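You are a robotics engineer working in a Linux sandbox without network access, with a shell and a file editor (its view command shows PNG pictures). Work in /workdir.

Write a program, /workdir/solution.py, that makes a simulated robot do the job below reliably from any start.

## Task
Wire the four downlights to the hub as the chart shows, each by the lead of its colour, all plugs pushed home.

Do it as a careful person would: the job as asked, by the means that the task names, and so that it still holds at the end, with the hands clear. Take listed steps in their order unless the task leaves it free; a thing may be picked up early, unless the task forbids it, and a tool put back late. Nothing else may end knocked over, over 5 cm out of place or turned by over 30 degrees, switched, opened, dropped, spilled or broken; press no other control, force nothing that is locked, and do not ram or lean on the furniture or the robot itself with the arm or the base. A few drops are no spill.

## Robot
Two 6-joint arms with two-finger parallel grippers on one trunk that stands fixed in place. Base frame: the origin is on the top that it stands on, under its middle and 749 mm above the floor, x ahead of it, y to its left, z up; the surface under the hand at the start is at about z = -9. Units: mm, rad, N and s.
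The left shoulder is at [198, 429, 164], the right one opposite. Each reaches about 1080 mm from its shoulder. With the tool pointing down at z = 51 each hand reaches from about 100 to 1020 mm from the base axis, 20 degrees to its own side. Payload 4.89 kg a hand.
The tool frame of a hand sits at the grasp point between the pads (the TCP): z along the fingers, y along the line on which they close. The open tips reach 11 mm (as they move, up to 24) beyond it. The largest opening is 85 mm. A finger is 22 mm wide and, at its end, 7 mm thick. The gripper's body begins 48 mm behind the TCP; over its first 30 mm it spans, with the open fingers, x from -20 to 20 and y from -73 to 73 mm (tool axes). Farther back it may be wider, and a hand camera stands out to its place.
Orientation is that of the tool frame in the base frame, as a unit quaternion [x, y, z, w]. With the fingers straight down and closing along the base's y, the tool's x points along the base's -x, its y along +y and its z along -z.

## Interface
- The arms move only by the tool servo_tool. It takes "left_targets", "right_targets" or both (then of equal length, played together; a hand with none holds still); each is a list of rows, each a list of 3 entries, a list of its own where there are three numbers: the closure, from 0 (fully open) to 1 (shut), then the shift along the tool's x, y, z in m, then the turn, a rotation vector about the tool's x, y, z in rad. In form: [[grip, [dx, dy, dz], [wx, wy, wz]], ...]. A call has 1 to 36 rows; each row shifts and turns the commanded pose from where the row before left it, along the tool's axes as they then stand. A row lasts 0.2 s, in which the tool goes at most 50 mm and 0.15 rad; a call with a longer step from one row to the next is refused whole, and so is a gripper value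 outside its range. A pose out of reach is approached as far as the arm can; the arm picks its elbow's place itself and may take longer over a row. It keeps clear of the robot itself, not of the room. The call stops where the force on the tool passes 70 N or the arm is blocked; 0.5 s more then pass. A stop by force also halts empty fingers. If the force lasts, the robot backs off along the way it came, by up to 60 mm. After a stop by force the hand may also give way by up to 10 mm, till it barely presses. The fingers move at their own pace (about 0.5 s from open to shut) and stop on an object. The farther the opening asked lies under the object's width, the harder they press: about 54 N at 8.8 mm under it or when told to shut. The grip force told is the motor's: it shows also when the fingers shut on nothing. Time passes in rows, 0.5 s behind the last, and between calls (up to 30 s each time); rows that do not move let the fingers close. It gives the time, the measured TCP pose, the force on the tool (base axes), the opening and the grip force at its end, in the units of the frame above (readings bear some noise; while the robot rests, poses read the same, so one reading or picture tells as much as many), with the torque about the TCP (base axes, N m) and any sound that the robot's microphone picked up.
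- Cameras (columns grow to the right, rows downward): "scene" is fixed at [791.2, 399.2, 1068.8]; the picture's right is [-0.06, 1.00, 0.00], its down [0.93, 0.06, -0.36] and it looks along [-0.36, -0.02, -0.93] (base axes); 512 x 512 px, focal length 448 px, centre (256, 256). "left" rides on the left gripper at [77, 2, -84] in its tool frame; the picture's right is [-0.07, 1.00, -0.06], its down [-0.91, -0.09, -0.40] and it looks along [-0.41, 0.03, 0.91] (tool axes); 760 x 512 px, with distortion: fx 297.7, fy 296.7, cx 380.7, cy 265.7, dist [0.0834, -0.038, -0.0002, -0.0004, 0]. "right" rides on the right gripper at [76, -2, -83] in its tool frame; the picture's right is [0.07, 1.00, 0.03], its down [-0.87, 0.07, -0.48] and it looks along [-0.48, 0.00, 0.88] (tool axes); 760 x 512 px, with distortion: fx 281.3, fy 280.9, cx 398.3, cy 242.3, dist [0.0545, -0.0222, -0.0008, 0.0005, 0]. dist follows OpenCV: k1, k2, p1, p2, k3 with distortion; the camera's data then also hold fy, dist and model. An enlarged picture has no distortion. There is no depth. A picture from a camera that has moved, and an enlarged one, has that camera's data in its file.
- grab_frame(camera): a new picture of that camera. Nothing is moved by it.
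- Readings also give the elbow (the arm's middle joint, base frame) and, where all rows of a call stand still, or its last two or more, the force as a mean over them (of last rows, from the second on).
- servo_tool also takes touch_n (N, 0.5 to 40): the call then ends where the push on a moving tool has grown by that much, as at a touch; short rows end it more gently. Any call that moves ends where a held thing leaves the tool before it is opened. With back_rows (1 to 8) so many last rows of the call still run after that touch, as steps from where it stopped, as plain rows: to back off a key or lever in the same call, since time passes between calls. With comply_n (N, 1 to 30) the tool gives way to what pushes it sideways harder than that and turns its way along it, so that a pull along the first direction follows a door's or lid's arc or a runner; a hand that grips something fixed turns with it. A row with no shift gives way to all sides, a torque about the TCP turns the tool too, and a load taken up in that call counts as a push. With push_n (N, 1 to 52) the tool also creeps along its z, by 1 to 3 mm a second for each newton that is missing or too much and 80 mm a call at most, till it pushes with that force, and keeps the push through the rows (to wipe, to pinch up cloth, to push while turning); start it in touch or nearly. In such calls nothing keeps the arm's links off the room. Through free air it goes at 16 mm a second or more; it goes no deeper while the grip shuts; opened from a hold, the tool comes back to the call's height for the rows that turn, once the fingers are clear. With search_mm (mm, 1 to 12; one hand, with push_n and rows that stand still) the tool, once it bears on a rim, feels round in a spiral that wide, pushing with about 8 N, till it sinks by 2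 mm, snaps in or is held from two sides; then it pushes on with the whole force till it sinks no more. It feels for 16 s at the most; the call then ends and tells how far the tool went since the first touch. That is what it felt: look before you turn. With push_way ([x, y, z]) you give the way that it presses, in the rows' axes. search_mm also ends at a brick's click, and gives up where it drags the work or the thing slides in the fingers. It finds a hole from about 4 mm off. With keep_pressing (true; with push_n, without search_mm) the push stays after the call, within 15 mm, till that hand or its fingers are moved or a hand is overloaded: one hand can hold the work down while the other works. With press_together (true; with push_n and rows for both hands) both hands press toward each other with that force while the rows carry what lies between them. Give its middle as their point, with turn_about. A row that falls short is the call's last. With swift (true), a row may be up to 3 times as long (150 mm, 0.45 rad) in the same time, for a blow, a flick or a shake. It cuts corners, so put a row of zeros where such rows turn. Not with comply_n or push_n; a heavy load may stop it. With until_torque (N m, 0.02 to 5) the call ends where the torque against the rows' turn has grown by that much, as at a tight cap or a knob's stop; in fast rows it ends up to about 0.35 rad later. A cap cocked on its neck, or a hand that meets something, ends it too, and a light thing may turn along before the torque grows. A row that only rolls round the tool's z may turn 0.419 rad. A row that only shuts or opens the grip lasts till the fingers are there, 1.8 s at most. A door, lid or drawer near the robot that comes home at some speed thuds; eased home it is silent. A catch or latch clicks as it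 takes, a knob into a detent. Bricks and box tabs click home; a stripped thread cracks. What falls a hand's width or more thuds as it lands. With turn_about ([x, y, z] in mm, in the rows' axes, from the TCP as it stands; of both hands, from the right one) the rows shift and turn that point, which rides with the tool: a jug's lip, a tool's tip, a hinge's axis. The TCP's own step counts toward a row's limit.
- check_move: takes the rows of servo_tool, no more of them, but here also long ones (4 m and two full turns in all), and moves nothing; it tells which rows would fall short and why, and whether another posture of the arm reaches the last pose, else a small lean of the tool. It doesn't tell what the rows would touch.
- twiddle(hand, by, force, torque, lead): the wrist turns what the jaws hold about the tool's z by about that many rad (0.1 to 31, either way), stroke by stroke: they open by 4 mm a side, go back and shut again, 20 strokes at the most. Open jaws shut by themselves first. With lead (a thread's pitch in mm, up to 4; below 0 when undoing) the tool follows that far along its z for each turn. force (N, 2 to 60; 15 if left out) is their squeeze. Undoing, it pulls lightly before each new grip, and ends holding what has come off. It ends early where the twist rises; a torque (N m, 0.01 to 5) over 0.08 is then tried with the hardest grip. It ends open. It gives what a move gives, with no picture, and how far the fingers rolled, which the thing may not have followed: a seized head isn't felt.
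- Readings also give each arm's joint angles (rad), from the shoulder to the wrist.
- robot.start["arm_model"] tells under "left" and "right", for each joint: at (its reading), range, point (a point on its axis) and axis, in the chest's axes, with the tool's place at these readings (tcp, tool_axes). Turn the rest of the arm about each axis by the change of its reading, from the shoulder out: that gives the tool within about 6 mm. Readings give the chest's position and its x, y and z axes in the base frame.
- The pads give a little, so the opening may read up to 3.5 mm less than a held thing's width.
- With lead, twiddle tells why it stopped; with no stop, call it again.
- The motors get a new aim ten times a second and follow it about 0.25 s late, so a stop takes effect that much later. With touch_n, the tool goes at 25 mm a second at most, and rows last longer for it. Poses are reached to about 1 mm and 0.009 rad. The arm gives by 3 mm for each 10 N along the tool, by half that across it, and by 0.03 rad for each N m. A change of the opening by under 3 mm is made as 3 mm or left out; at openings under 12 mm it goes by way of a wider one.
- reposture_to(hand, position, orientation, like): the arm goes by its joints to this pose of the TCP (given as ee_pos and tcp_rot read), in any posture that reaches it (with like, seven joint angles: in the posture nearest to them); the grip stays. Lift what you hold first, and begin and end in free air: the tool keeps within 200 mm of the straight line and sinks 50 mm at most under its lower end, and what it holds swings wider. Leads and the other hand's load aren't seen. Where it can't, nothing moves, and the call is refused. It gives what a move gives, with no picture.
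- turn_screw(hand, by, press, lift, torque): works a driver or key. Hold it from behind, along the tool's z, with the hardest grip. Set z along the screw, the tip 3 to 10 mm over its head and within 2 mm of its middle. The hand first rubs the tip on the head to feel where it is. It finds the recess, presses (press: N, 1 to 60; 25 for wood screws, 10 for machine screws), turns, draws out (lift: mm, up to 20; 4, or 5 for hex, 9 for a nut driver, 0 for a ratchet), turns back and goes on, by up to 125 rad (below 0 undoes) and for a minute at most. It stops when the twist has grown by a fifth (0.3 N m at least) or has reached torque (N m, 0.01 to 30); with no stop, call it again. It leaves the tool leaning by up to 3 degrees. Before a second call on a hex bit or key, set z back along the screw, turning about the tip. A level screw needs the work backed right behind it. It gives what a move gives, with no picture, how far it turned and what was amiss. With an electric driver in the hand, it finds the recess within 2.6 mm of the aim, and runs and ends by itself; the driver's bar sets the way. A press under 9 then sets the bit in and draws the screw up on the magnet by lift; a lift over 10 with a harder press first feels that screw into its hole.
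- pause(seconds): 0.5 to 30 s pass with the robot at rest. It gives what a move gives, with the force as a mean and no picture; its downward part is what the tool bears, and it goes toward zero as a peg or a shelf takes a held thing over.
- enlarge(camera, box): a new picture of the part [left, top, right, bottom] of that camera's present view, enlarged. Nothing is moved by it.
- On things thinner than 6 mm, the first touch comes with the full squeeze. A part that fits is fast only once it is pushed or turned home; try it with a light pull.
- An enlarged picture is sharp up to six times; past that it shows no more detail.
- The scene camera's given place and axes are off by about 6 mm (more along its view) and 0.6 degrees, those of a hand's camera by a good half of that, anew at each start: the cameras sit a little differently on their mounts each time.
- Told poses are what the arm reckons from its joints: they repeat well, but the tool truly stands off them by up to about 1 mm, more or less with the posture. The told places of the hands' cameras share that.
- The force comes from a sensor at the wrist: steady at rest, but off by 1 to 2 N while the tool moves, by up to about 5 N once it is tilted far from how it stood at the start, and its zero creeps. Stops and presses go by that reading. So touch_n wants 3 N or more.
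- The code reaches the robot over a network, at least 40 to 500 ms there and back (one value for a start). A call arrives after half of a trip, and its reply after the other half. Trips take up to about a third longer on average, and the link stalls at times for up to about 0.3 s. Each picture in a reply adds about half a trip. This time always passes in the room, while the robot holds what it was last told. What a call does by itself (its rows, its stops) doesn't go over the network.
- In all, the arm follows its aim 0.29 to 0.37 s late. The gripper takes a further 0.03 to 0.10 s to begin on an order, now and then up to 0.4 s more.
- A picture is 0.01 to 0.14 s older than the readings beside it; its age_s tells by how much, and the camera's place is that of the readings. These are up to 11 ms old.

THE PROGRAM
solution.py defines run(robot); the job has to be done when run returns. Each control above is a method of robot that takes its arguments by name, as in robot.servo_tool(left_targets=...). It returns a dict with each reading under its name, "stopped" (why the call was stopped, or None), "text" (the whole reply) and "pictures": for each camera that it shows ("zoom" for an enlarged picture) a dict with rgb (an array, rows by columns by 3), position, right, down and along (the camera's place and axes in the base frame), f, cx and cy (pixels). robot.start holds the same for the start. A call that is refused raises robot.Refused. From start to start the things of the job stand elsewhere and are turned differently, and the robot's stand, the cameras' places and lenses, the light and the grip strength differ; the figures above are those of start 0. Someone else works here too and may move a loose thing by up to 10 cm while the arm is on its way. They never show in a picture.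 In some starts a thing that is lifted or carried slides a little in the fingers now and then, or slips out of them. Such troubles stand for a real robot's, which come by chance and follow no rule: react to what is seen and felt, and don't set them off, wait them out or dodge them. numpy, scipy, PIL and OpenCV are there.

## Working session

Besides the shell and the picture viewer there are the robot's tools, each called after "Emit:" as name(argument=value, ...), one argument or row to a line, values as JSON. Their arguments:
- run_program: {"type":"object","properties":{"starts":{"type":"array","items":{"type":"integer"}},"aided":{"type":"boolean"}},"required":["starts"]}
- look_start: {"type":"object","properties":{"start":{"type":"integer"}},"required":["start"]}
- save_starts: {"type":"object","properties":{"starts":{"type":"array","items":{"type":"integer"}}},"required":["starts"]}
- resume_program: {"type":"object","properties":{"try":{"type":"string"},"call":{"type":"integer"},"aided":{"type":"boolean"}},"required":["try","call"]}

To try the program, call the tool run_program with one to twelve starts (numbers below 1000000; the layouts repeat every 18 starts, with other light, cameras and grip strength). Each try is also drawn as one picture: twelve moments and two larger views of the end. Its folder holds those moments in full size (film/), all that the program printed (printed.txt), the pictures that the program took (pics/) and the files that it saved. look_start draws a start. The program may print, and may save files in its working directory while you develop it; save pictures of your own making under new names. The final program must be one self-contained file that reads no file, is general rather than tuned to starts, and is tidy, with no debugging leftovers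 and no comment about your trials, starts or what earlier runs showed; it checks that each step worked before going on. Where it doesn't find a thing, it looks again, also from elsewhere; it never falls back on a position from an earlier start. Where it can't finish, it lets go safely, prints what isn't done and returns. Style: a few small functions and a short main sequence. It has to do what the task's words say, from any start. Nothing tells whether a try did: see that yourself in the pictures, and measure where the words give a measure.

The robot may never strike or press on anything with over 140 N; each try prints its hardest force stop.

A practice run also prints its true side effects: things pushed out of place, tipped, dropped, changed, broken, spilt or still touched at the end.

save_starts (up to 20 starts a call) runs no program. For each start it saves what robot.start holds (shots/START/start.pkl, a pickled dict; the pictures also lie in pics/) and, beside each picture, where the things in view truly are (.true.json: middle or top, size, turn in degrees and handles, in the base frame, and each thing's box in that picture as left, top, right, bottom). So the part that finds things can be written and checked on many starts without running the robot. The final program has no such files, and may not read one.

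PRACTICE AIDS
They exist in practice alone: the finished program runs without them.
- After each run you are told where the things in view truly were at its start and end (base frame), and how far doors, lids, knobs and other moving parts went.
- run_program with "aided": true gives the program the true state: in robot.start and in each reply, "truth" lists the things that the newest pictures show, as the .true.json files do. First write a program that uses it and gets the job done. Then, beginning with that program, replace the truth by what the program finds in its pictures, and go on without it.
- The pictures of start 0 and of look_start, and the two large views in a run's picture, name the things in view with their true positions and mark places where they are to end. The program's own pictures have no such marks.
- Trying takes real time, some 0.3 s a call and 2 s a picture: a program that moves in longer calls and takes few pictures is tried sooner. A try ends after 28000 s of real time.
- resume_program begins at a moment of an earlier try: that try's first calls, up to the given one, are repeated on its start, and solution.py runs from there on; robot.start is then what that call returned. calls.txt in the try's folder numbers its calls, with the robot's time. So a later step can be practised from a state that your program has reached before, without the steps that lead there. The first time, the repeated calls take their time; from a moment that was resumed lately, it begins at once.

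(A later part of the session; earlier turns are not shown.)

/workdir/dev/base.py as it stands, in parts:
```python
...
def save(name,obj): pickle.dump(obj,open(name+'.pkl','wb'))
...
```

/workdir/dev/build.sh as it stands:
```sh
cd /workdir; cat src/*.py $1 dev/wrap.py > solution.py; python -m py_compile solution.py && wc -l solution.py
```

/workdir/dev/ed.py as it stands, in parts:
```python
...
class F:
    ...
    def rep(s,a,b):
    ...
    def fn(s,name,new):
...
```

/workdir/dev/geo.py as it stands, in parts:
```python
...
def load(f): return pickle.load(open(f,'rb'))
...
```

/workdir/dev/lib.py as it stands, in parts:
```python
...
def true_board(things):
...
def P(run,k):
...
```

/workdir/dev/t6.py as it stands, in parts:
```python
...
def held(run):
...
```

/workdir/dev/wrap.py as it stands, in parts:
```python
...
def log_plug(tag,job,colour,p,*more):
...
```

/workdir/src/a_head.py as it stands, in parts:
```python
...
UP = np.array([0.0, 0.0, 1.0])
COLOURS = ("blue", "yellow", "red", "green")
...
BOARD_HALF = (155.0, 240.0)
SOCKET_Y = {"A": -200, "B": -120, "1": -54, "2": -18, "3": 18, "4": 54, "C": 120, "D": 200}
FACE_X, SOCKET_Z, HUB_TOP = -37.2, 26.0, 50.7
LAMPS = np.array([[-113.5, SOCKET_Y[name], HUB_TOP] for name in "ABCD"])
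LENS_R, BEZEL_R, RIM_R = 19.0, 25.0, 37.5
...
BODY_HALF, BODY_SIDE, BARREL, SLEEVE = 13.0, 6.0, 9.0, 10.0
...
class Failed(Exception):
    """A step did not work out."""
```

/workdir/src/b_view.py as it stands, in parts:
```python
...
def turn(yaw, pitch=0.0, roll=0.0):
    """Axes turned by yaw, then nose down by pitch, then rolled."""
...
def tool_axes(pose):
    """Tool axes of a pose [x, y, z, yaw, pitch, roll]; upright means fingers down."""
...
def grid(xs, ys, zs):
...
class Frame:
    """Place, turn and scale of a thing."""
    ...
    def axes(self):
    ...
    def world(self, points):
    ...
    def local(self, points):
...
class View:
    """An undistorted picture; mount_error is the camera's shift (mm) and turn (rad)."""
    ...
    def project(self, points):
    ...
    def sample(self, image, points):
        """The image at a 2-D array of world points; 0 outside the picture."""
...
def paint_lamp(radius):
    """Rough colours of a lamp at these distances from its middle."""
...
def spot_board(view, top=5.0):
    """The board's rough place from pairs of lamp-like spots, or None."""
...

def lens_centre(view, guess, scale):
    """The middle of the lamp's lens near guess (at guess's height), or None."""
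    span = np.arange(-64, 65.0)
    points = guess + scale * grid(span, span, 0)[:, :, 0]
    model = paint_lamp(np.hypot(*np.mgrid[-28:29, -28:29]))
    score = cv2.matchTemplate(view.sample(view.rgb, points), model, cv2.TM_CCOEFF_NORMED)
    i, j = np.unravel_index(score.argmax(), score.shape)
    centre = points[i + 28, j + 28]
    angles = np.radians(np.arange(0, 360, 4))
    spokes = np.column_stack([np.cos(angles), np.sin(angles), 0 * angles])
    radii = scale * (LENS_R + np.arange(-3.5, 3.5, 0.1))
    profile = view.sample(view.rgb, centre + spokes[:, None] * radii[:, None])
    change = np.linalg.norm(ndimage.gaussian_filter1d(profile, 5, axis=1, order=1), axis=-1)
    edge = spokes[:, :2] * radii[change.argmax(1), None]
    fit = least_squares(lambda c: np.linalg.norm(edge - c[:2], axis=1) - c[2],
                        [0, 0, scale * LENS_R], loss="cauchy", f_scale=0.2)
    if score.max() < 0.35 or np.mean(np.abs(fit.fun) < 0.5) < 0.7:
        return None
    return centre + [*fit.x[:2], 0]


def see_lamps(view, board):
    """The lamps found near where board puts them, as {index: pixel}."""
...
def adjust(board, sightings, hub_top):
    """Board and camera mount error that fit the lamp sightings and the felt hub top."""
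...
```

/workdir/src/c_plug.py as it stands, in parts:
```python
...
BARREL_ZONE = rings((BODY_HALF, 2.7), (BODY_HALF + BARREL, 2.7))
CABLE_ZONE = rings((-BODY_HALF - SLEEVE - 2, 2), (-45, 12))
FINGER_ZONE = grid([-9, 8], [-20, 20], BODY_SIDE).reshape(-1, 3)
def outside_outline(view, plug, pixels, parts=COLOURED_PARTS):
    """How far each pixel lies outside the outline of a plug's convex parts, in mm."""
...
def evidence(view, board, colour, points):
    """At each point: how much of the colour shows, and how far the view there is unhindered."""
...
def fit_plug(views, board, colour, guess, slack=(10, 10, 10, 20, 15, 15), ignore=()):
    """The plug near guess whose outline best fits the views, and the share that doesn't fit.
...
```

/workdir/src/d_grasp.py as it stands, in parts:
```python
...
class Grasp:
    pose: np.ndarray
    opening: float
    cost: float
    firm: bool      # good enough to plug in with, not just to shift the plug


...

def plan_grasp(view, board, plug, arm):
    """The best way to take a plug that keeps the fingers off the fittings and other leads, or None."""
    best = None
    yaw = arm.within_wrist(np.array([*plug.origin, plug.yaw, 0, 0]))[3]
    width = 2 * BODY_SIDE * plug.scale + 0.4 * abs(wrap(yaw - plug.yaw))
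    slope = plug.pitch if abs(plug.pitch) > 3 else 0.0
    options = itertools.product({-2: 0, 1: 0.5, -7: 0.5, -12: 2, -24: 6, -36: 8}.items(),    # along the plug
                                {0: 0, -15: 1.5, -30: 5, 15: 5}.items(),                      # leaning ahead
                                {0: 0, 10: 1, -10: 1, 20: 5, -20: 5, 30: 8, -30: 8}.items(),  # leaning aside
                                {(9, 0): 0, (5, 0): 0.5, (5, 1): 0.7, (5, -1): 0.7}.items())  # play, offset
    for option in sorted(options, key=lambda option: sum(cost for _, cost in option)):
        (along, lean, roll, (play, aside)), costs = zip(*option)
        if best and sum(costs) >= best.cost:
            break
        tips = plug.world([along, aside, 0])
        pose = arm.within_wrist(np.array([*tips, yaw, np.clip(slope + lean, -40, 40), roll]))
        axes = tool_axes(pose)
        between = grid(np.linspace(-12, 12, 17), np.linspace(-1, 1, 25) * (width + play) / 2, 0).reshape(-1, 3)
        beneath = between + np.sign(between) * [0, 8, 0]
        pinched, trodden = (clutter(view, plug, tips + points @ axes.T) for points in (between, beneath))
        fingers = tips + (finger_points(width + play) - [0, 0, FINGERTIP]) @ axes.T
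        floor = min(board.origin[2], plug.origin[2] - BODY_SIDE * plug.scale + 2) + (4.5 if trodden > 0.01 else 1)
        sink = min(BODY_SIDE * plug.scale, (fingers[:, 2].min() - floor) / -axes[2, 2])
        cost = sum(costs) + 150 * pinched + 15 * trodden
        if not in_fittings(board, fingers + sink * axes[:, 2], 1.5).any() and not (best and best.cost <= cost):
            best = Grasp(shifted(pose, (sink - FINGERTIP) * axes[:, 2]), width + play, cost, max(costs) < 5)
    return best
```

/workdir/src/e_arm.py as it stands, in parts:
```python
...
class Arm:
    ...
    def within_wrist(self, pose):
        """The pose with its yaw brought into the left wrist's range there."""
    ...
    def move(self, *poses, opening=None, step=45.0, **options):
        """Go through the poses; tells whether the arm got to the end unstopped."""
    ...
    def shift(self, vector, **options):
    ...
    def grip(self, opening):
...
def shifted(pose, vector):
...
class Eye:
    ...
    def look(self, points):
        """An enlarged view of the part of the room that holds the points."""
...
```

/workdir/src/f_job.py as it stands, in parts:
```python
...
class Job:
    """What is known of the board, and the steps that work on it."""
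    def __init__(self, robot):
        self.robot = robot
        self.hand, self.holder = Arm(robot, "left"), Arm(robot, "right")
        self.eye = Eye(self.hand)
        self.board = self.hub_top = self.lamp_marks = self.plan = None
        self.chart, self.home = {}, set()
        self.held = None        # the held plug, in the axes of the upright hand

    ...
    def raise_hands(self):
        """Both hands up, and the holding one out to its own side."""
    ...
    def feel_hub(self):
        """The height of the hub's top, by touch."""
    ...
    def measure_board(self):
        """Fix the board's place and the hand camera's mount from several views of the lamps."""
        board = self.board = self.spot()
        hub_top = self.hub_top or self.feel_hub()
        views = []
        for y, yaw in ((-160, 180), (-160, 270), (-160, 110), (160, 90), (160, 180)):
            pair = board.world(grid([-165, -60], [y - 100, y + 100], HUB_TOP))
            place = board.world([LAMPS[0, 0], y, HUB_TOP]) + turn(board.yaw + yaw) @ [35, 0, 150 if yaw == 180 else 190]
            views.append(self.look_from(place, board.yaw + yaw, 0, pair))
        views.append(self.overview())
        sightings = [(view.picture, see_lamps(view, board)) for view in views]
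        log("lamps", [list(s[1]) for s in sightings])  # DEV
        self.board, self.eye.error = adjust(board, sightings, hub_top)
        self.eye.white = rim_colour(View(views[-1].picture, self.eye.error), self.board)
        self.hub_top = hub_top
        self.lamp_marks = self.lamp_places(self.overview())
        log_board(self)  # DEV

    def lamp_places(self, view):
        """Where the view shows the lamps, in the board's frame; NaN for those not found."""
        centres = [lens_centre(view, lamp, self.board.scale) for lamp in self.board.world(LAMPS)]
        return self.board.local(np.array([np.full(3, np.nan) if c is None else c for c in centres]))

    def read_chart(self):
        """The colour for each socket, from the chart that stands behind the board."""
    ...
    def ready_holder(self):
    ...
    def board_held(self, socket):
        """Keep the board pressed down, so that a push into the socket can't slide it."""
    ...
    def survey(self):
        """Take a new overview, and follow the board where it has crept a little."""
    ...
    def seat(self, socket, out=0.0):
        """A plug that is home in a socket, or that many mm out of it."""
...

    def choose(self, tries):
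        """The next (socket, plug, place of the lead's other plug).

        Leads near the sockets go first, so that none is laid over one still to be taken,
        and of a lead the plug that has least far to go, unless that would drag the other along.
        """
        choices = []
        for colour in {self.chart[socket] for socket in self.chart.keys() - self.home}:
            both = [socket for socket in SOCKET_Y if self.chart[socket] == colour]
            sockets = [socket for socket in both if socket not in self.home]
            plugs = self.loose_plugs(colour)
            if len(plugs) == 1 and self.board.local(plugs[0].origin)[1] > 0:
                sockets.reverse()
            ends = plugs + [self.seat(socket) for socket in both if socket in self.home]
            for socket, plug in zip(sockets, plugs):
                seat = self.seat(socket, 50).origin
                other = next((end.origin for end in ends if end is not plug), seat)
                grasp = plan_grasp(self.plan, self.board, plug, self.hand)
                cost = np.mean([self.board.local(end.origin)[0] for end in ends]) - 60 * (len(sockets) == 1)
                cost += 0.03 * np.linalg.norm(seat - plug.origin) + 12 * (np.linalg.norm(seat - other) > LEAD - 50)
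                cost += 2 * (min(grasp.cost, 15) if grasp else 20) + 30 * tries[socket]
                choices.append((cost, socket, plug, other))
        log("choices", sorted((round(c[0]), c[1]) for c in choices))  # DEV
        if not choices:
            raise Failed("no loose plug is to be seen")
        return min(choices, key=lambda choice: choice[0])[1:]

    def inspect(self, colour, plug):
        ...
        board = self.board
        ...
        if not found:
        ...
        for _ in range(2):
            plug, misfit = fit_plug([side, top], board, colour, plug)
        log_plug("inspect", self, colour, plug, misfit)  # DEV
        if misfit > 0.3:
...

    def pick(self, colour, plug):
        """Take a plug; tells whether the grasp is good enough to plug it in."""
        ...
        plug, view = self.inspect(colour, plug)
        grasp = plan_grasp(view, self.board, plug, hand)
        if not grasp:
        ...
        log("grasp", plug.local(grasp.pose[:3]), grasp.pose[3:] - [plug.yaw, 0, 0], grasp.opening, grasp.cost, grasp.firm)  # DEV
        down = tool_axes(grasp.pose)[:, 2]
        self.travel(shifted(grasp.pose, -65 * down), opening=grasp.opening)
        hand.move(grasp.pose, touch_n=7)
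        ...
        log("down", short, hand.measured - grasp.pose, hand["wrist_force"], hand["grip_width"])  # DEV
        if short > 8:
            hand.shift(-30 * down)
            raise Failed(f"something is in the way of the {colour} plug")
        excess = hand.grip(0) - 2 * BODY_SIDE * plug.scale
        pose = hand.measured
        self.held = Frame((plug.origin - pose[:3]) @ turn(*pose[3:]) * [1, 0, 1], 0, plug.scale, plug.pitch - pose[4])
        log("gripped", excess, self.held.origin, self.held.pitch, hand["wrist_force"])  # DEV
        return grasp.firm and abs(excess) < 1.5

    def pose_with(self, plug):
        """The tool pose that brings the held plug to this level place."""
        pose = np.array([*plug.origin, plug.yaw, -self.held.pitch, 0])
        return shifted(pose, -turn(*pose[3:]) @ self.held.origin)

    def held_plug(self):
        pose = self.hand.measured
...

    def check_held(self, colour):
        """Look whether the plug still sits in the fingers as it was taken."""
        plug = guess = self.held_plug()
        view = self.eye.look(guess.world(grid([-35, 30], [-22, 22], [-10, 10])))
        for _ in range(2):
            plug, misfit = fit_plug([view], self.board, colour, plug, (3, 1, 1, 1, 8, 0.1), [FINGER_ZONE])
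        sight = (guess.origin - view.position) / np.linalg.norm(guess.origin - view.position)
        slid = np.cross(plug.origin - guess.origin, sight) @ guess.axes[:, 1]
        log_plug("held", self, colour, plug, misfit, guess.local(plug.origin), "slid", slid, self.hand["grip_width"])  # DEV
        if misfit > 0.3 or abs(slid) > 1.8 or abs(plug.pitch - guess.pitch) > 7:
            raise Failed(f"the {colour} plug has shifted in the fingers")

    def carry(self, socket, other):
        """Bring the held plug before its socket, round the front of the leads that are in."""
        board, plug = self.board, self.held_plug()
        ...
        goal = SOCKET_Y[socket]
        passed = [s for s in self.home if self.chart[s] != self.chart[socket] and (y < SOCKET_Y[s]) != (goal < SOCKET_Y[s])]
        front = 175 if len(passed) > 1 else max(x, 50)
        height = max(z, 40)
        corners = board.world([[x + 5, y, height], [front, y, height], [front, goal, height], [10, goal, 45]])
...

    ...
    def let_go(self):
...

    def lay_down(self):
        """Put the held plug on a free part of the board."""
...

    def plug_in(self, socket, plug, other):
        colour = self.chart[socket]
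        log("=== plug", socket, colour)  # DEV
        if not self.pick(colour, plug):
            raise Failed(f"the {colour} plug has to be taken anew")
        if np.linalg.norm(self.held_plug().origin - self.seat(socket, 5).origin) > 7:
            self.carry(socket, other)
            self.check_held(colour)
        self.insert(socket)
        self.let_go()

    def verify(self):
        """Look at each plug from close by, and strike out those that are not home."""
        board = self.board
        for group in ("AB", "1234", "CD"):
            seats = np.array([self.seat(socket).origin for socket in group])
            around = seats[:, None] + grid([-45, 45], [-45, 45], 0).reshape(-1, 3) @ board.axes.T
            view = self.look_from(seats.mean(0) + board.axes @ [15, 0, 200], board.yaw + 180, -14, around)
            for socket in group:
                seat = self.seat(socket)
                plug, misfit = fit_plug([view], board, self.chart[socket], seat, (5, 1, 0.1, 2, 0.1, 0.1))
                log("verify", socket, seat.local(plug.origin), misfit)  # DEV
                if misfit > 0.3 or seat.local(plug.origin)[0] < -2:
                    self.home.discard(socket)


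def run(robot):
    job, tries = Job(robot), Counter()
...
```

View /workdir/start0/pics/000_scene.png

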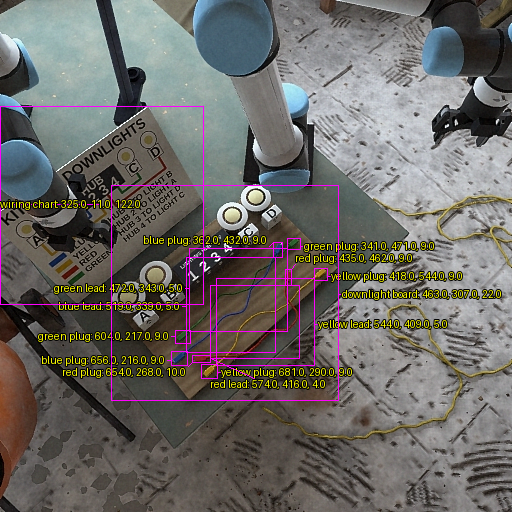

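```bash
cd /workdir && export PYTHONPATH=dev:$PYTHONPATH && cat dev/t11.py dev/t10.py; for r in 011_start10 011_start15 011_start5 011_start8 012_start10 012_start15 012_start9; do echo == $r; grep -E "lamps|adjust|board|inspect" runs/$r/log.txt | cut -c1-190 | head -8; done
```

```text
from lib import *
runs=['012_start15','012_start3','012_start9','012_start10']
for run in runs:
    o,yaw,s,e,w=load(f'runs/{run}/cal.pkl'); b=Frame(o,yaw,s); top=o[2]+HUB_TOP*s
    S=[(p,see_lamps(View(p,e),b)) for p in [P(run,k) for k in range(8,20,2)]]
    r2=run.replace('012','010')
    if run in runs[:2]: S+=[(p,see_lamps(View(p,e),b)) for p in [P(r2,k) for k in range(7,17,2)]]
    T=true_board(S[0][0]['truth']+S[5][0]['truth'])
    def mis(x,n):
        fr=Frame(np.array([x[0],x[1],top-HUB_TOP*x[3]]),x[2],x[3]); out=[0.3*x[4:10]/[3,3,7,.007,.007,.007]]
        L=LAMPS.copy(); L[1,1]-=x[10]; L[2,1]+=x[10]; L[1:3,0]+=x[11]
        for p,ls in S[:n]:
            v=View(p,x[4:10]); v.f*=1+x[12]*FF; out+=[(v.project(fr.world(L[i]))-q)*200/v.f for i,q in ls.items()]
        return np.concatenate(out+[x[12:13]*.01])
    for FF in (0,1):
      for n in sorted({6,len(S)}):
        f=least_squares(mis,[*o[:2],yaw,s,*e,0,0,0],args=(n,),x_scale='jac')
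        print(run,n,'s',round(f.x[3],4),round(T.scale,4),'ez',e[2].round(1),f.x[4:7],'inner',f.x[10:],'res',f.fun.std().round(2), 'top-table',round((top-(T.origin[2]-11.4*T.scale))/s,2))
from lib import *
import time,sys
ims=[]
for a in sys.argv[1:]:
    run,k=a.split(':'); v=View(P(run,int(k)),white=load(f'runs/{run}/cal.pkl')[4]); t=time.time(); r=chart_colours(v); print(r is not None,time.time()-t)
    s=v.vividness/VIVID; ims.append(np.uint8([[0,0,0],[0,80,255],[255,255,0],[255,0,0],[0,255,0]])[(s.argmax(-1)+1)*(s.max(-1)>.55)][:400])
Image.fromarray(np.hstack(ims[:2])).save('v/m.png')
== 011_start10
== 011_start15
== 011_start5
== 011_start8
== 012_start10
[18 31.9] lamps [[0], [0, 1], [0, 1], [2, 3], [2], [0, 1, 2, 3]]
[18 31.9] adjust 0.19 0.55
[20 33.2] board [568.74 351.85  12.53] 41.05 1.11 err [ 1.11  1.29 -3.32  0.16 -0.09 -0.13] white [1.06 0.98 0.96] ([568.0, 351.0, 34.0], 131.0, [533.0, 345.0, 69.0])
[29 49.4] inspect green [ 42.63 176.27   8.3 ] [51.38  0.66  4.3 ] 0.03 true [ 0.23 -0.24 -2.76] tilt 90
[56 92.6] inspect green [  11.09 -126.63    7.77] [-136.46    0.23   -1.36] 0.01 true [-0.17 -0.52 -2.17] tilt 90
[83 142.4] inspect blue [  68.99 -187.9     8.74] [-79.4   -1.38  -6.99] 0.08 true [-0.81 -0.24 -3.25] tilt 90
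[110 188.9] inspect blue [ 47.14 133.28  10.46] [87.44  9.14  5.79] 0.06 true [-0.05 -0.04 -2.16] tilt 79
[137 247.7] inspect blue [  30.74 -161.47    8.8 ] [-169.27    1.37   -3.4 ] 0.02 true [ 0.2   0.04 -3.31] tilt 89
== 012_start15
[18 30.7] lamps [[], [0, 1], [0, 1], [2, 3], [], [0, 1, 2, 3]]
[18 30.7] adjust 0.21 0.54
[20 32.1] board [453.04 250.95   4.23] 39.7 1.07 err [-0.96  2.94 10.71 -0.03 -0.41 -0.22] white [1.06 0.98 0.96] ([453.0, 249.0, 25.0], 130.0, [513.0, 332.0, 66.0])
[29 47.7] inspect green [ -1.47 190.86   8.82] [99.46  0.16  0.53] 0.01 true [-1.27  0.41 -3.67] tilt 90
[58 94.6] inspect green [  32.3  -156.03    8.49] [-118.43   -0.79   -0.16] 0.01 true [ 0.45 -0.44 -3.32] tilt 90
[88 147.4] inspect blue [  67.99 -194.94    7.92] [-64.53   0.33  -3.69] 0.03 true [ 0.97 -0.53 -2.7 ] tilt 90
[117 191.4] inspect blue [ 69.34 154.85   9.46] [103.09  -1.35   5.27] 0.05 true [-1.14  0.27 -4.36] tilt 90
[144 250.1] inspect blue [ 36.01 -51.79   7.66] [-172.82   -0.07   -0.21] 0.01 true [ 0.06  1.28 -2.42] tilt 90
== 012_start9
[18 32.6] lamps [[0, 1], [0, 1], [0, 1], [2, 3], [2, 3], [0, 1, 2, 3]]
[18 32.6] adjust 0.18 0.59
[20 34.0] board [472.53 318.74   6.99] 45.85 1.13 err [ 5.9   1.78 -1.9   0.05 -0.14 -0.16] white [1.09 0.97 0.94] ([472.0, 319.0, 29.0], 136.0, [542.0, 351.0, 70.0])
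[29 49.5] inspect green [  11.17 -146.15    7.62] [-140.78   -0.29    1.65] 0.01 true [-0.12  0.35 -2.59] tilt 90
[57 101.7] inspect green [-18.32 178.3    6.65] [150.46   0.21  -0.19] 0.02 true [ 0.75 -0.17 -1.49] tilt 90
[84 149.7] inspect blue [  67.16 -190.66    7.65] [-95.21  -0.8   -3.1 ] 0.04 true [-0.07  0.12 -2.62] tilt 90
[112 194.5] inspect blue [ 66.33 160.41   7.15] [98.28 -0.15 -0.72] 0.01 true [-0.04  0.08 -2.06] tilt 90
[141 255.1] inspect yellow [136.06 186.6    8.05] [94.06 -0.09  5.31] 0.04 true [ 0.26 -0.91 -2.07] tilt 91
```

```bash
cd /workdir && export PYTHONPATH=dev:$PYTHONPATH && python - <<'E'
from ed import F
with F('a_head.py') as f:
    f.rep('SOCKET_Y = {"A": -200, "B": -120, "1": -54, "2": -18, "3": 18, "4": 54, "C": 120, "D": 200}','SOCKET_Y = {"A": -200, "B": -120.75, "1": -54.2, "2": -18.1, "3": 18.1, "4": 54.2, "C": 120.75, "D": 200}')
E
cat > dev/t12.py <<'E'
from lib import *
runs=['012_start15','012_start3','012_start9','012_start10']
def dbg(view, guess, scale):
    span = np.arange(-64, 65.0)
    points = guess + scale * grid(span, span, 0)[:, :, 0]
    model = paint_lamp(np.hypot(*np.mgrid[-28:29, -28:29]))
    score = cv2.matchTemplate(view.sample(view.rgb, points), model, cv2.TM_CCOEFF_NORMED)
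    i, j = np.unravel_index(score.argmax(), score.shape)
    centre = points[i + 28, j + 28]
    angles = np.radians(np.arange(0, 360, 4))
    spokes = np.column_stack([np.cos(angles), np.sin(angles), 0 * angles])
    radii = scale * (LENS_R + np.arange(-3.5, 3.5, 0.1))
    profile = view.sample(view.rgb, centre + spokes[:, None] * radii[:, None])
    change = np.linalg.norm(ndimage.gaussian_filter1d(profile, 5, axis=1, order=1), axis=-1)
    edge = spokes[:, :2] * radii[change.argmax(1), None]
    fit = least_squares(lambda c: np.linalg.norm(edge - c[:2], axis=1) - c[2],[0, 0, scale * LENS_R], loss="cauchy", f_scale=0.2)
    print('   ',round(score.max(),2),np.mean(np.abs(fit.fun) < 0.5).round(2),fit.x/scale,(centre-guess).round(1))
    return profile
ims=[]
for run in runs:
    o,yaw,s,e,w=load(f'runs/{run}/cal.pkl'); b=Frame(o,yaw,s); top=o[2]+HUB_TOP*s
    r=spot_board(View(P(run,4))); print(run,r,b)
    for k,ls in ((8,(0,1)),(16,(2,3))):
        v=View(P(run,k))
        for i in ls: ims.append(dbg(v,r.world(LAMPS[i]),r.scale))
Image.fromarray(np.hstack(ims).astype('uint8')).resize((1120,270)).save('v/m.png')
E
python dev/t12.py
```

```text
012_start15 Frame(origin=array([453.382, 244.852,   2.129]), yaw=np.float64(40.15599962491933), scale=np.float64(1.0566269484143), pitch=0.0, roll=0.0) Frame(origin=array([453.036, 250.953,   4.226]), yaw=np.float64(39.70280519799558), scale=np.float64(1.0704988165509786), pitch=0.0, roll=0.0)
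    0.48 0.68 [ 1.176 -2.118 20.844] [-7.4  1.1  0. ]
    0.45 0.64 [-2.297  1.315 21.334] [-8.5  4.2  0. ]
    0.47 0.63 [ 2.461 -1.148 21.252] [-8.5  4.2  0. ]
    0.48 0.62 [ 1.606  2.591 21.309] [-12.7   7.4   0. ]
012_start3 Frame(origin=array([502.351, 284.96 ,   1.959]), yaw=np.float64(48.33847054376437), scale=np.float64(1.0599789090898488), pitch=0.0, roll=0.0) Frame(origin=array([503.324, 286.638,  11.233]), yaw=np.float64(48.57869108054157), scale=np.float64(1.060499714746975), pitch=0.0, roll=0.0)
    0.57 0.91 [ 1.732 -0.168 20.416] [2.1 2.1 0. ]
    0.55 0.86 [-0.664  1.884 20.501] [0.  3.2 0. ]
    0.57 0.72 [ 2.492  0.091 20.689] [1.1 0.  0. ]
    0.55 0.68 [ 0.684  2.673 20.832] [-2.1  1.1  0. ]
012_start9 Frame(origin=array([471.805, 317.843,  -1.761]), yaw=np.float64(46.11456327248473), scale=np.float64(1.13334891263784), pitch=0.0, roll=0.0) Frame(origin=array([472.528, 318.736,   6.989]), yaw=np.float64(45.84932155520564), scale=np.float64(1.128413830720328), pitch=0.0, roll=0.0)
    0.64 1.0 [ 1.549 -0.716 20.121] [ 3.4 -2.3  0. ]
    0.63 0.96 [-0.73   1.402 20.296] [ 3.4 -1.1  0. ]
    0.62 0.91 [ 1.347 -0.172 20.13 ] [ 6.8 -3.4  0. ]
    0.56 0.92 [ 0.084  1.934 20.285] [ 5.7 -2.3  0. ]
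012_start10 Frame(origin=array([574.151, 357.628,  -0.51 ]), yaw=np.float64(41.30861401354872), scale=np.float64(1.1086880825988037), pitch=0.0, roll=0.0) Frame(origin=array([568.74 , 351.849,  12.532]), yaw=np.float64(41.053470185337524), scale=np.float64(1.1118013390444064), pitch=0.0, roll=0.0)
    0.48 0.76 [ 1.605 -1.321 20.734] [-4.4 -6.7  0. ]
    0.49 0.69 [-2.172  1.009 20.953] [-4.4 -3.3  0. ]
    0.5 0.73 [ 0.942 -2.207 20.695] [-2.2 -4.4  0. ]
    0.46 0.68 [ 2.719  0.189 21.003] [-8.9 -1.1  0. ]
```

View /workdir/v/m.png

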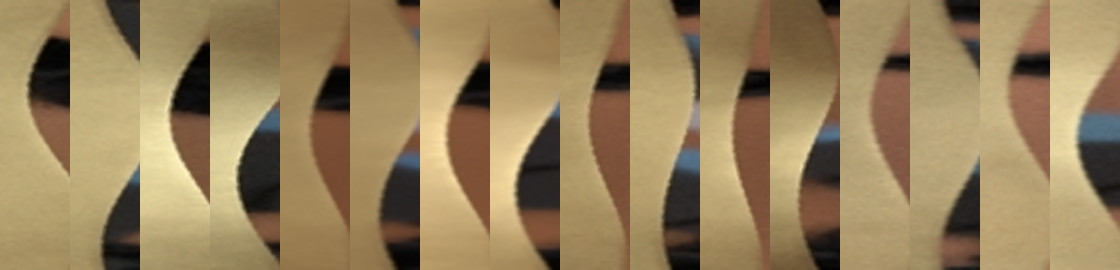

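```bash
cd /workdir && export PYTHONPATH=dev:$PYTHONPATH && python - <<'E'
from ed import F
with F('b_view.py') as f:
    f.fn('lens_centre','''
def lens_centre(view, guess, scale):
    """The middle of the lamp's lens near guess (at guess's height), or None."""
    span = np.arange(-64, 65.0)
    points = guess + scale * grid(span, span, 0)[:, :, 0]
    model = paint_lamp(np.hypot(*np.mgrid[-28:29, -28:29]))
    score = cv2.matchTemplate(view.sample(view.rgb, points), model, cv2.TM_CCOEFF_NORMED)
    i, j = np.unravel_index(score.argmax(), score.shape)
    centre, radius = points[i + 28, j + 28], scale * LENS_R
    spokes = np.array([turn(angle)[:, 0] for angle in range(0, 360, 4)])
    for reach in (4.5, 3, 2):
        radii = radius + np.arange(-reach, reach, 0.1)
        profile = view.sample(view.rgb, centre + spokes[:, None] * radii[:, None])
        change = np.linalg.norm(ndimage.gaussian_filter1d(profile, 5, axis=1, order=1), axis=-1)
        edge = spokes[:, :2] * radii[change.argmax(1), None]
        fit = least_squares(lambda c: np.linalg.norm(edge - c[:2], axis=1) - c[2],
                            [0, 0, radius], loss="cauchy", f_scale=0.1 * reach)
        centre, radius = centre + [*fit.x[:2], 0], fit.x[2]
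    is_round = np.mean(np.abs(fit.fun) < 0.5) > 0.7 and abs(radius / scale - LENS_R) < 3.5
    return centre if is_round and score.max() > 0.3 else None
''')
with F('f_job.py') as f:
    f.rep('''        hub_top = self.hub_top or self.feel_hub()
''','''        hub_top = self.hub_top or self.feel_hub()
        board.origin[2] = hub_top - HUB_TOP * board.scale
''')
E
cat > dev/t12.py <<'E'
from lib import *
runs=['012_start15','012_start3','012_start9','012_start10']
for run in runs:
    o,yaw,s,e,w=load(f'runs/{run}/cal.pkl'); b=Frame(o,yaw,s); top=o[2]+HUB_TOP*s
    r=spot_board(View(P(run,4))); r.origin[2]=top-HUB_TOP*r.scale
    S=[(p,see_lamps(View(p),r)) for p in [P(run,k) for k in range(8,20,2)]]
    print([list(x[1]) for x in S])
    b2,e2=adjust(r,S,top); T=true_board(S[0][0]['truth']+S[5][0]['truth'])
    print(b2.origin,b2.scale,T.origin,T.scale,e2*[1,1,1,57,57,57])
    out=[]
    for k,tag,c,po,py,pp,pr,*_ in load(f'runs/{run}/fits.pkl'):
        if tag!='inspect': continue
        vs=[View(P(run,j),e2,w) for j in (k-2,k)]
        p=Frame(po,py,b2.scale)
        for _ in range(2): p,m=fit_plug(vs,b2,c,p)
        t=min([t for t in vs[1].picture['truth'] if t['name']==c+' plug'],key=lambda t:np.linalg.norm(p.origin-t['centre']))
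        out.append([*(t['centre']-p.origin),b2.local(p.origin)[2],p.pitch,p.roll,m])
    print(np.median(out,axis=0),np.std(out,axis=0))
E
python dev/t12.py
```

```text
[[0, 1], [0, 1], [0, 1], [2, 3], [2, 3], [0, 1, 2, 3]]
adjust 0.15904409659007257 0.5713764497103769
[452.745 250.62    4.406] 1.0669351303359755 [453.    249.      4.184] 1.06875 [-1.075  2.809 13.332  0.171 -0.372 -0.232]
[ 0.075 -0.766 -0.749  5.945 -0.415  0.23   0.011] [0.423 0.305 0.545 0.51  0.535 3.54  0.013]
[[0, 1], [0, 1], [0, 1], [2, 3], [2, 3], [0, 1, 2, 3]]
adjust 0.10323105756729099 0.2732043567734824
[503.161 286.373  11.373] 1.0577270423765752 [503.    286.     11.089] 1.0604166666666666 [-0.132  1.128  2.394  0.23  -0.362  0.03 ]
[-0.008 -0.001 -0.706  7.351  0.497 -4.064  0.011] [0.432 0.527 1.889 2.044 4.738 8.54  0.008]
[[0, 1], [0, 1], [0, 1], [2, 3], [2, 3], [0, 1, 2, 3]]
adjust 0.13133178768358084 0.5844356248778153
[472.329 318.535   7.122] 1.1258053399242787 [472.    319.      6.873] 1.1291666666666667 [ 5.844  1.743 -0.104  0.168 -0.134 -0.161]
[ 0.073  0.059 -0.694  6.076 -0.259 -0.702  0.014] [0.366 0.345 0.561 0.518 0.345 2.603 0.016]
[[0, 1], [0, 1], [0, 1], [2, 3], [2, 3], [0, 1, 2, 3]]
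adjust 0.08365621205092004 0.23925673554800098
[568.571 351.64   12.698] 1.108513991851285 [568.    351.     12.659] 1.1104166666666666 [ 0.91   1.332 -0.673  0.318 -0.11  -0.128]
[-0.413  0.279 -0.421  6.372  0.859  0.088  0.028] [0.379 0.213 0.458 2.313 8.49  6.328 0.021]
```

```bash
cd /workdir && export PYTHONPATH=dev:$PYTHONPATH && nproc && cat > dev/t13.py <<'E'
from lib import *
def log(*a): pass
import lib; lib.log=log
runs=['012_start15','012_start3','012_start9','012_start10']
for run in runs:
    o,yaw,s,e,w=load(f'runs/{run}/cal.pkl'); b=Frame(o,yaw,s); top=o[2]+HUB_TOP*s
    r=spot_board(View(P(run,4))); r.origin[2]=top-HUB_TOP*r.scale
    S=[(p,see_lamps(View(p),r)) for p in [P(run,k) for k in range(8,20,2)]]
    b2,e2=adjust(r,S,top); print(run)
    for k,tag,c,po,py,pp,pr,*_ in load(f'runs/{run}/fits.pkl'):
        if tag!='held': continue
        v=View(P(run,k),e2,w)
        t=min([t for t in v.picture['truth'] if t['name']==c+' plug'],key=lambda t:np.linalg.norm(po-t['centre']))
        p=Frame(po,py,b2.scale)
        for _ in range(3): p,m=fit_plug([v],b2,c,p,(5,2,5,1,15,.1),[FINGER_ZONE])
        print(' ',k,c[:3],((t['centre']-p.origin)@turn(p.yaw)).round(1),round(p.pitch,1),90-t['tilt'],round(m,2))
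E
python dev/t13.py
```

```text
2
012_start15
  34 gre [-1.4  0.9 -2.4] -4.7 0 0.04
  63 gre [-0.5  0.7 -1. ] 0.0 1 0.01
  93 blu [ 0.1  0.6 -1.5] -2.4 0 0.02
  122 blu [-0.3  0.6 -1.6] -0.0 1 0.02
  149 blu [-0.7  0.3 -1. ] -1.7 0 0.02
  178 red [ 0.4  0.6 -0.4] 0.7 0 0.02
  207 red [0.2 0.6 0.1] 0.9 0 0.02
  236 yel [-0.1  0.7 -0.8] 0.4 -1 0.02
  265 yel [ 0.1  1.2 -0.2] 0.1 0 0.03
012_start3
  34 gre [-0.9  0.3 -1. ] -1.0 0 0.01
  63 gre [-0.5  0.8  1. ] 25.4 0 0.1
  78 gre [-1.2  0.1 -1.5] 0.3 2 0.03
  93 gre [-11.6  -0.3 -12.6] 52.5 17 0.16
  108 blu [-0.6  0.3 -1.1] -2.2 1 0.02
  136 blu [-1.5 -0.4 -2.4] -1.4 0 0.04
  183 red [-1.1  0.3 -0.3] -0.5 0 0.01
  212 red [-0.6 -0.  -0.2] -0.6 -1 0.01
  264 yel [-1.  -0.3 -1.7] -1.1 -1 0.02
  292 yel [-0.8  0.1 -0.8] -1.4 -1 0.02
012_start9
  34 gre [-0.8 -0.4 -1.3] -1.1 0 0.01
  62 gre [-1.2  0.4 -0.7] -1.7 0 0.02
  89 blu [-0.7 -0.2 -1.3] -1.2 1 0.01
  117 blu [-1.2 -0.2 -1. ] -2.2 0 0.01
  146 yel [-0.3  0.3  0.3] -0.9 -1 0.03
  174 yel [0.  0.3 1.4] -1.1 0 0.07
  202 red [-0.9 -0.3  0. ] 1.2 0 0.01
  229 red [ 0.3 -0.1  0.2] -0.3 -1 0.02
012_start10
  34 gre [-0.2 -0.7 -0.6] -3.3 -1 0.01
  61 gre [-2.  -0.4 -3.2] -4.1 0 0.03
  88 blu [ 0.3 -0.6 -0.6] -1.5 1 0.02
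  115 blu [ 0.9 -0.4 -0.4] -1.6 1 0.02
  142 blu [ 0.4  0.  -0.1] -4.0 -1 0.02
  168 blu [ 0.3 -0.2 -0.5] -4.0 0 0.02
  195 red [ 0.9 -0.2  0.6] 44.0 1 0.17
  221 red [0.7 0.  0.6] -2.1 -1 0.03
  248 red [ 0.6 -0.4  1.1] 2.5 3 0.02
  288 red [ 0.5 -0.7 -0.3] -2.6 0 0.05
  303 red [ 0.5 -0.1 -0.1] -4.5 -3 0.04
  329 yel [ 1.3 -0.3  0.7] -2.4 -1 0.05
  357 yel [ 1.6 -0.7  1.2] -1.8 0 0.06
```

```bash
cd /workdir && export PYTHONPATH=dev:$PYTHONPATH && python dev/pv.py 4 330 012_start3:34 63 93 012_start10:195 012_start3:34m 63m 93m 012_start10:195m
```

```text
(no output)
```

View /workdir/v/m.png

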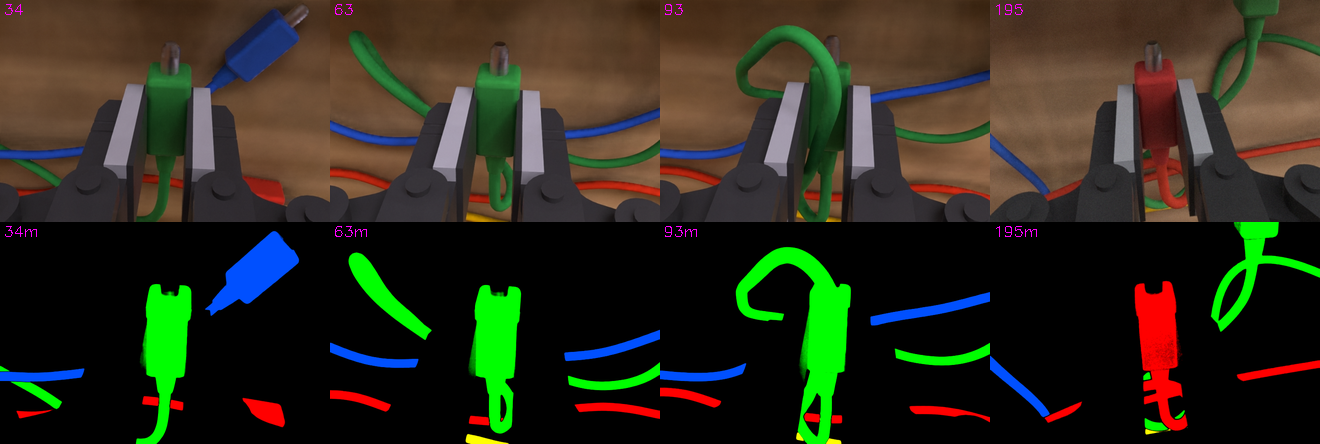

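```bash
cd /workdir && export PYTHONPATH=dev:$PYTHONPATH && python - <<'E'
from ed import F
with F('c_plug.py') as f:
    f.fn('fit_plug','''
def outline_evidence(view, board, colour, plug, ignore):
    """Pixels on and round a plug, how much of its colour each shows, and how much each counts.

    Where the colour runs on well past the outline, a cable hides the edge.
    """
    span = np.arange(-40, 40, 0.5)
    points = plug.origin + grid(span, span, 0)[:, :, 0]
    own, free = evidence(view, board, colour, points)
    pixels = view.project(points).reshape(-1, 2)
    outside = outside_outline(view, plug, pixels).reshape(own.shape)
    free[ndimage.binary_dilation((own > 0.5) & (outside > 2), iterations=6) & (outside > -0.3)] = 0
    near = (outside.ravel() < 4) & (outside_outline(view, plug, pixels, (BARREL_ZONE, CABLE_ZONE, *ignore)) > 1)
    return pixels[near], cv2.GaussianBlur(own, (0, 0), 1).ravel()[near], ndimage.minimum_filter(free, 3).ravel()[near]


def fit_plug(views, board, colour, guess, slack=(10, 10, 10, 20, 15, 10), ignore=()):
    """The plug near guess whose outline best fits the views, and the share that doesn't fit.

    slack is how far guess may be off: along its x, y, z and in yaw, pitch, roll.
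    """
    def moved(x):
        return Frame(guess.origin + guess.axes @ x[:3], guess.yaw + x[3], guess.scale,
                     guess.pitch + x[4], guess.roll + x[5])

    def cover(x):
        return ndtr(-np.concatenate([outside_outline(v, moved(x), p) for v, p in zip(views, pixels)]) / 0.55)

    change = np.zeros(6)
    for _ in range(4):
        pixels, own, free = zip(*(outline_evidence(view, board, colour, moved(change), ignore) for view in views))
        own, free = np.concatenate(own), np.concatenate(free)
        change = least_squares(lambda x: np.append(free * (cover(x - 100) - own), 2 * (x - 100) / slack),
                               change + 100, diff_step=1e-4, method="lm", ftol=1e-3, max_nfev=100).x - 100
    covered = free * cover(change)
    return moved(change), 1 - np.minimum(covered, own).sum() / (covered.sum() + 1)
''')
E
cat > dev/t13.py <<'E'
from lib import *
import time
def log(*a): pass
import lib; lib.log=log
runs=['012_start15','012_start3','012_start9','012_start10']
rng=np.random.default_rng(0); R={'held':[],'slip':[],'inspect':[]}; t0=time.time()
for run in runs:
    o,yaw,s,e,w=load(f'runs/{run}/cal.pkl'); b=Frame(o,yaw,s); top=o[2]+HUB_TOP*s
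    r=spot_board(View(P(run,4))); r.origin[2]=top-HUB_TOP*r.scale
    S=[(p,see_lamps(View(p),r)) for p in [P(run,k) for k in range(8,20,2)]]
    b2,e2=adjust(r,S,top)
    for k,tag,c,po,py,pp,pr,*_ in load(f'runs/{run}/fits.pkl'):
        v=View(P(run,k),e2,w)
        t=min([t for t in v.picture['truth'] if t['name']==c+' plug'],key=lambda t:np.linalg.norm(po-t['centre'])); tc=np.array(t['centre'],float)
        def rec(kind,p,m):
            d=[*((tc-p.origin)@turn(p.yaw)),p.pitch-(90-t['tilt']),p.roll,m]; R[kind].append(d)
            if np.abs(d[:3]).max()>2.7 or abs(d[3])>7 or m>.15: print(kind,run[4:],k,c,np.round(d,2))
        if tag=='held':
            rec('held',*fit_plug([v],b2,c,Frame(tc+rng.normal(0,.5,3),py,b2.scale),(3,1,2,1,8,.1),[FINGER_ZONE]))
            rec('slip',*fit_plug([v],b2,c,Frame(tc+turn(py)@(rng.uniform(-4,4,3)*[1,0,1]),py,b2.scale,rng.uniform(-15,15)),(3,1,2,1,8,.1),[FINGER_ZONE]))
        else:
            rec('inspect',*fit_plug([View(P(run,k-2),e2,w),v],b2,c,Frame(tc+rng.normal(0,1.5,3),py+rng.uniform(-6,6),b2.scale)))
for k,v in R.items(): print(k,np.median(v,0),np.std(v,0))
print(time.time()-t0)
E
python dev/t13.py
```

```text
slip start15 34 green [-1.66  0.92 -2.91  2.12 -0.    0.06]
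held start3 93 green [-0.46  0.37 -1.06 -7.89 -0.    0.02]
slip start3 212 red [ 0.85 -0.09  2.52  8.35 -0.    0.04]
slip start9 117 blue [ 1.63 -0.22  3.11  5.22  0.    0.01]
slip start9 174 yellow [1.37 0.23 3.29 0.99 0.   0.07]
slip start10 168 blue [-0.38 -0.27 -1.92 -7.21  0.    0.05]
slip start10 303 red [ 1.3  -0.09  1.91  7.03 -0.    0.08]
held [ 0.022  0.031  0.016 -0.251  0.     0.018] [0.49  0.434 0.482 1.633 0.001 0.015]
slip [0.351 0.02  0.772 1.068 0.    0.026] [1.141 0.44  1.783 3.715 0.001 0.022]
inspect [-0.227 -0.159 -0.513 -0.557 -1.106  0.009] [0.498 0.449 0.589 0.994 5.923 0.018]
16.580292463302612
```

```bash
cd /workdir && export PYTHONPATH=dev:$PYTHONPATH && cp -r src src_v1 && python - <<'E'
from ed import F
with F('d_grasp.py') as f:
    f.rep('''def plan_grasp(view, board, plug, arm):
    """The best way to take a plug that keeps the fingers off the fittings and other leads, or None."""''','''def plan_grasp(view, board, plug, arm, tried):
    """The best way to take a plug, or None.

    It keeps the fingers off the fittings, off other leads and off the spots tried before.
    """''')
    f.rep('''        cost = sum(costs) + 150 * pinched + 15 * trodden
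''','''        cost = sum(costs) + 150 * pinched + 15 * trodden + 4 * sum(np.linalg.norm(tips - spot) < 4 for spot in tried)
''')
    f.rep('''    pose: np.ndarray
''','''    spot: np.ndarray
    pose: np.ndarray
''')
    f.rep('Grasp(shifted(pose','Grasp(tips, shifted(pose')
with F('f_job.py') as f:
    f.rep('''        self.held = None        # the held''','''        self.tried = []         # where the fingers have grasped
        self.held = None        # the held''')
    f.rep('plan_grasp(self.plan, self.board, plug, self.hand)','plan_grasp(self.plan, self.board, plug, self.hand, self.tried)')
    f.rep('plan_grasp(view, self.board, plug, hand)','plan_grasp(view, self.board, plug, hand, self.tried)')
    f.rep('''        down = tool_axes(grasp.pose)[:, 2]
''','''        self.tried.append(grasp.spot)
        down = tool_axes(grasp.pose)[:, 2]
''')
    f.rep('30 * tries[socket]','20 * tries[socket]')
    f.rep('''        for _ in range(2):
            plug, misfit = fit_plug([side, top], board, colour, plug)
''','''        plug, misfit = fit_plug([side, top], board, colour, plug)
''')
    f.rep('if short > 8:','if short > 6:')
    f.fn('check_held','''
    def check_held(self, colour):
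        """Look how the plug sits in the fingers, and allow for a small slip."""
        guess = self.held_plug()
        view = self.eye.look(guess.world(grid([-35, 30], [-22, 22], [-10, 10])))
        plug, misfit = fit_plug([view], self.board, colour, guess, (3, 1, 2, 1, 8, 0.1), [FINGER_ZONE])
        slid, tipped = np.linalg.norm(plug.origin - guess.origin), abs(plug.pitch - guess.pitch)
        log_plug("held", self, colour, plug, misfit, guess.local(plug.origin), "slid", slid, self.hand["grip_width"])  # DEV
        if misfit > 0.3 or slid > 8 or tipped > 25 or not self.holds_body():
            raise Failed(f"the {colour} plug has slipped in the fingers")
        if slid > 2.2 or tipped > 7:
            self.note_held(plug)
''')
    f.rep('''        excess = hand.grip(0) - 2 * BODY_SIDE * plug.scale
        pose = hand.measured
        self.held = Frame((plug.origin - pose[:3]) @ turn(*pose[3:]) * [1, 0, 1], 0, plug.scale, plug.pitch - pose[4])
        log("gripped", excess, self.held.origin, self.held.pitch, hand["wrist_force"])  # DEV
        return grasp.firm and abs(excess) < 1.5
''','''        hand.grip(0)
        self.note_held(plug)
        log("gripped", hand["grip_width"], self.held.origin, self.held.pitch, hand["wrist_force"])  # DEV
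        return grasp.firm and self.holds_body()

    def holds_body(self):
        return abs(self.hand["grip_width"] - 2 * BODY_SIDE * self.board.scale) < 1.5

    def note_held(self, plug):
        pose = self.hand.measured
        self.held = Frame((plug.origin - pose[:3]) @ turn(*pose[3:]) * [1, 0, 1], 0, plug.scale, plug.pitch - pose[4])
''')
    f.rep('''        passed = [s for s in self.home if self.chart[s] != self.chart[socket] and (y < SOCKET_Y[s]) != (goal < SOCKET_Y[s])]
        front = 175 if len(passed) > 1 else max(x, 50)
''','''        front = max(x, np.interp(abs(y - goal), [60, 160], [50, 175]))
''')
    f.rep('''"""Bring the held plug before its socket, round the front of the leads that are in."""''','''"""Bring the held plug before its socket, in an arc that lays its cable out in a loop."""''')
    f.fn('insert','''
    def insert(self, socket, lift):
        """Push the held plug into the socket, aiming higher by lift; tells whether it snapped in."""
        hand, board = self.hand, self.board
        barrel = BARREL * board.scale
        home = shifted(hand.within_wrist(self.pose_with(self.seat(socket))), lift * UP)
        before = shifted(home, (barrel + 5) * board.axes[:, 0])
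        if not hand.move([*before[:2], hand.pose[2], *before[3:]], before, touch_n=12):
            raise Failed(f"something is in the way of socket {socket}")
        hand.move(before)
        with self.board_held(socket):
            hand.heard, rest, give = "", hand["wrist_force"], np.zeros(3)
            for out in np.arange(barrel - 1, -18, -2.5):
                hand.move(shifted(home, board.axes @ (give + [out, 0, 0])))
                force = (hand["wrist_force"] - rest) @ board.axes
                to_go = (hand.measured - home)[:3] @ board.axes[:, 0]
                log("  push", round(out, 1), (hand.measured - home)[:3] @ board.axes, force, hand.heard)  # DEV
                if "snap" in hand.heard:
                    hand.move(hand.measured)
                    return True
                if force[0] > (15 if to_go > barrel - 2.5 else 45) or to_go < -5:
                    break
                give += 0.1 * force * [0, 1, 2]
            hand.move(before, step=5)
        hand.shift(board.axes @ [20, 0, 15], touch_n=12)
        return False
''')
    f.fn('lay_down','''
    def lay_down(self, colour):
        """Put the held plug on the board nearby, clear of the other leads."""
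        board, plug = self.board, self.held_plug()
        if self.hand["grip_width"] > 1.5:
            points = board.world(grid(np.arange(20, 130, 2), np.arange(-210, 210, 2), BODY_SIDE)[:, :, 0])
            others = np.delete(self.plan.sample(self.plan.colours, points), COLOURS.index(colour), axis=-1)
            room = 2 * ndimage.distance_transform_edt(others.max(-1) < 0.2)
            score = np.minimum(room, 24) - 0.2 * np.linalg.norm((points - plug.origin)[..., :2], axis=-1)
            pose = self.hand.within_wrist(self.pose_with(Frame(points.reshape(-1, 3)[score.argmax()], plug.yaw)))
            away = shifted(self.hand.pose, board.axes @ [5, 0, max(0, 25 - board.local(plug.origin)[2])])
            if self.hand.move(away, shifted(pose, 20 * UP), touch_n=10):
                self.hand.move(pose, touch_n=4)
        self.let_go()
''')
    f.fn('plug_in','''
    def plug_in(self, socket, plug, other):
        """Take a plug and push it home; where that fails, it is laid down again."""
        colour = self.chart[socket]
        log("=== plug", socket, colour)  # DEV
        firm = self.pick(colour, plug)
        try:
            if not firm:
                raise Failed(f"the {colour} plug has to be taken anew")
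            if np.linalg.norm(self.held_plug().origin - self.seat(socket, 5).origin) < 7:
                self.hand.shift(25 * self.board.axes[:, 0], step=5)
            else:
                self.carry(socket, other)
            for lift in (0, 2.5, -2.5):
                self.check_held(colour)
                if self.insert(socket, lift):
                    self.home.add(socket)
                    return self.let_go()
            raise Failed(f"the {colour} plug didn't go into socket {socket}")
        finally:
            if self.held:
                self.lay_down(colour)
''')
    f.fn('run','''
    def next_step(self):
        """Do the next part of the job; tells whether all is done."""
        if self.lamp_marks is None:
            self.raise_hands()
            self.measure_board()
            self.ready_holder()
        self.chart = self.chart or self.read_chart()
        self.survey()
        if self.home == set(SOCKET_Y):
            self.verify()
            return self.home == set(SOCKET_Y)
        self.plug_in(*self.choose())
        return False


def run(robot):
    job = Job(robot)
    for _ in range(24):
        try:
            if job.next_step():
                break
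        except (Failed, robot.Refused) as trouble:
            print("Trying again:", trouble)
            log("FAILED", trouble)  # DEV
    job.raise_hands()
    missing = [socket for socket in SOCKET_Y if socket not in job.home]
    print(f"Not done: no plug is home in {', '.join(missing)}." if missing else "All eight plugs are home.")
''')
    f.rep('def choose(self, tries):','def choose(self):')
    f.rep('20 * tries[socket]','20 * self.tries[socket]')
    f.rep('''        self.tried = []         # where''','''        self.tries = Counter()  # for each socket
        self.tried = []         # where''')
    f.rep('''        firm = self.pick(colour, plug)
''','''        self.tries[socket] += 1
        firm = self.pick(colour, plug)
''')
    f.rep('''discard(socket)


    def next''','''discard(socket)

    def next''')
E
sh dev/build.sh; tail -50 src/f_job.py
```

```text
962 solution.py
                self.check_held(colour)
                if self.insert(socket, lift):
                    self.home.add(socket)
                    return self.let_go()
            raise Failed(f"the {colour} plug didn't go into socket {socket}")
        finally:
            if self.held:
                self.lay_down(colour)

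    def verify(self):
        """Look at each plug from close by, and strike out those that are not home."""
        board = self.board
        for group in ("AB", "1234", "CD"):
            seats = np.array([self.seat(socket).origin for socket in group])
            around = seats[:, None] + grid([-45, 45], [-45, 45], 0).reshape(-1, 3) @ board.axes.T
            view = self.look_from(seats.mean(0) + board.axes @ [15, 0, 200], board.yaw + 180, -14, around)
            for socket in group:
                seat = self.seat(socket)
                plug, misfit = fit_plug([view], board, self.chart[socket], seat, (5, 1, 0.1, 2, 0.1, 0.1))
                log("verify", socket, seat.local(plug.origin), misfit)  # DEV
                if misfit > 0.3 or seat.local(plug.origin)[0] < -2:
                    self.home.discard(socket)

    def next_step(self):
        """Do the next part of the job; tells whether all is done."""
        if self.lamp_marks is None:
            self.raise_hands()
            self.measure_board()
            self.ready_holder()
        self.chart = self.chart or self.read_chart()
        self.survey()
        if self.home == set(SOCKET_Y):
            self.verify()
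            return self.home == set(SOCKET_Y)
        self.plug_in(*self.choose())
        return False


def run(robot):
    job = Job(robot)
    for _ in range(24):
        try:
            if job.next_step():
                break
        except (Failed, robot.Refused) as trouble:
            print("Trying again:", trouble)
            log("FAILED", trouble)  # DEV
    job.raise_hands()
    missing = [socket for socket in SOCKET_Y if socket not in job.home]
    print(f"Not done: no plug is home in {', '.join(missing)}." if missing else "All eight plugs are home.")
```

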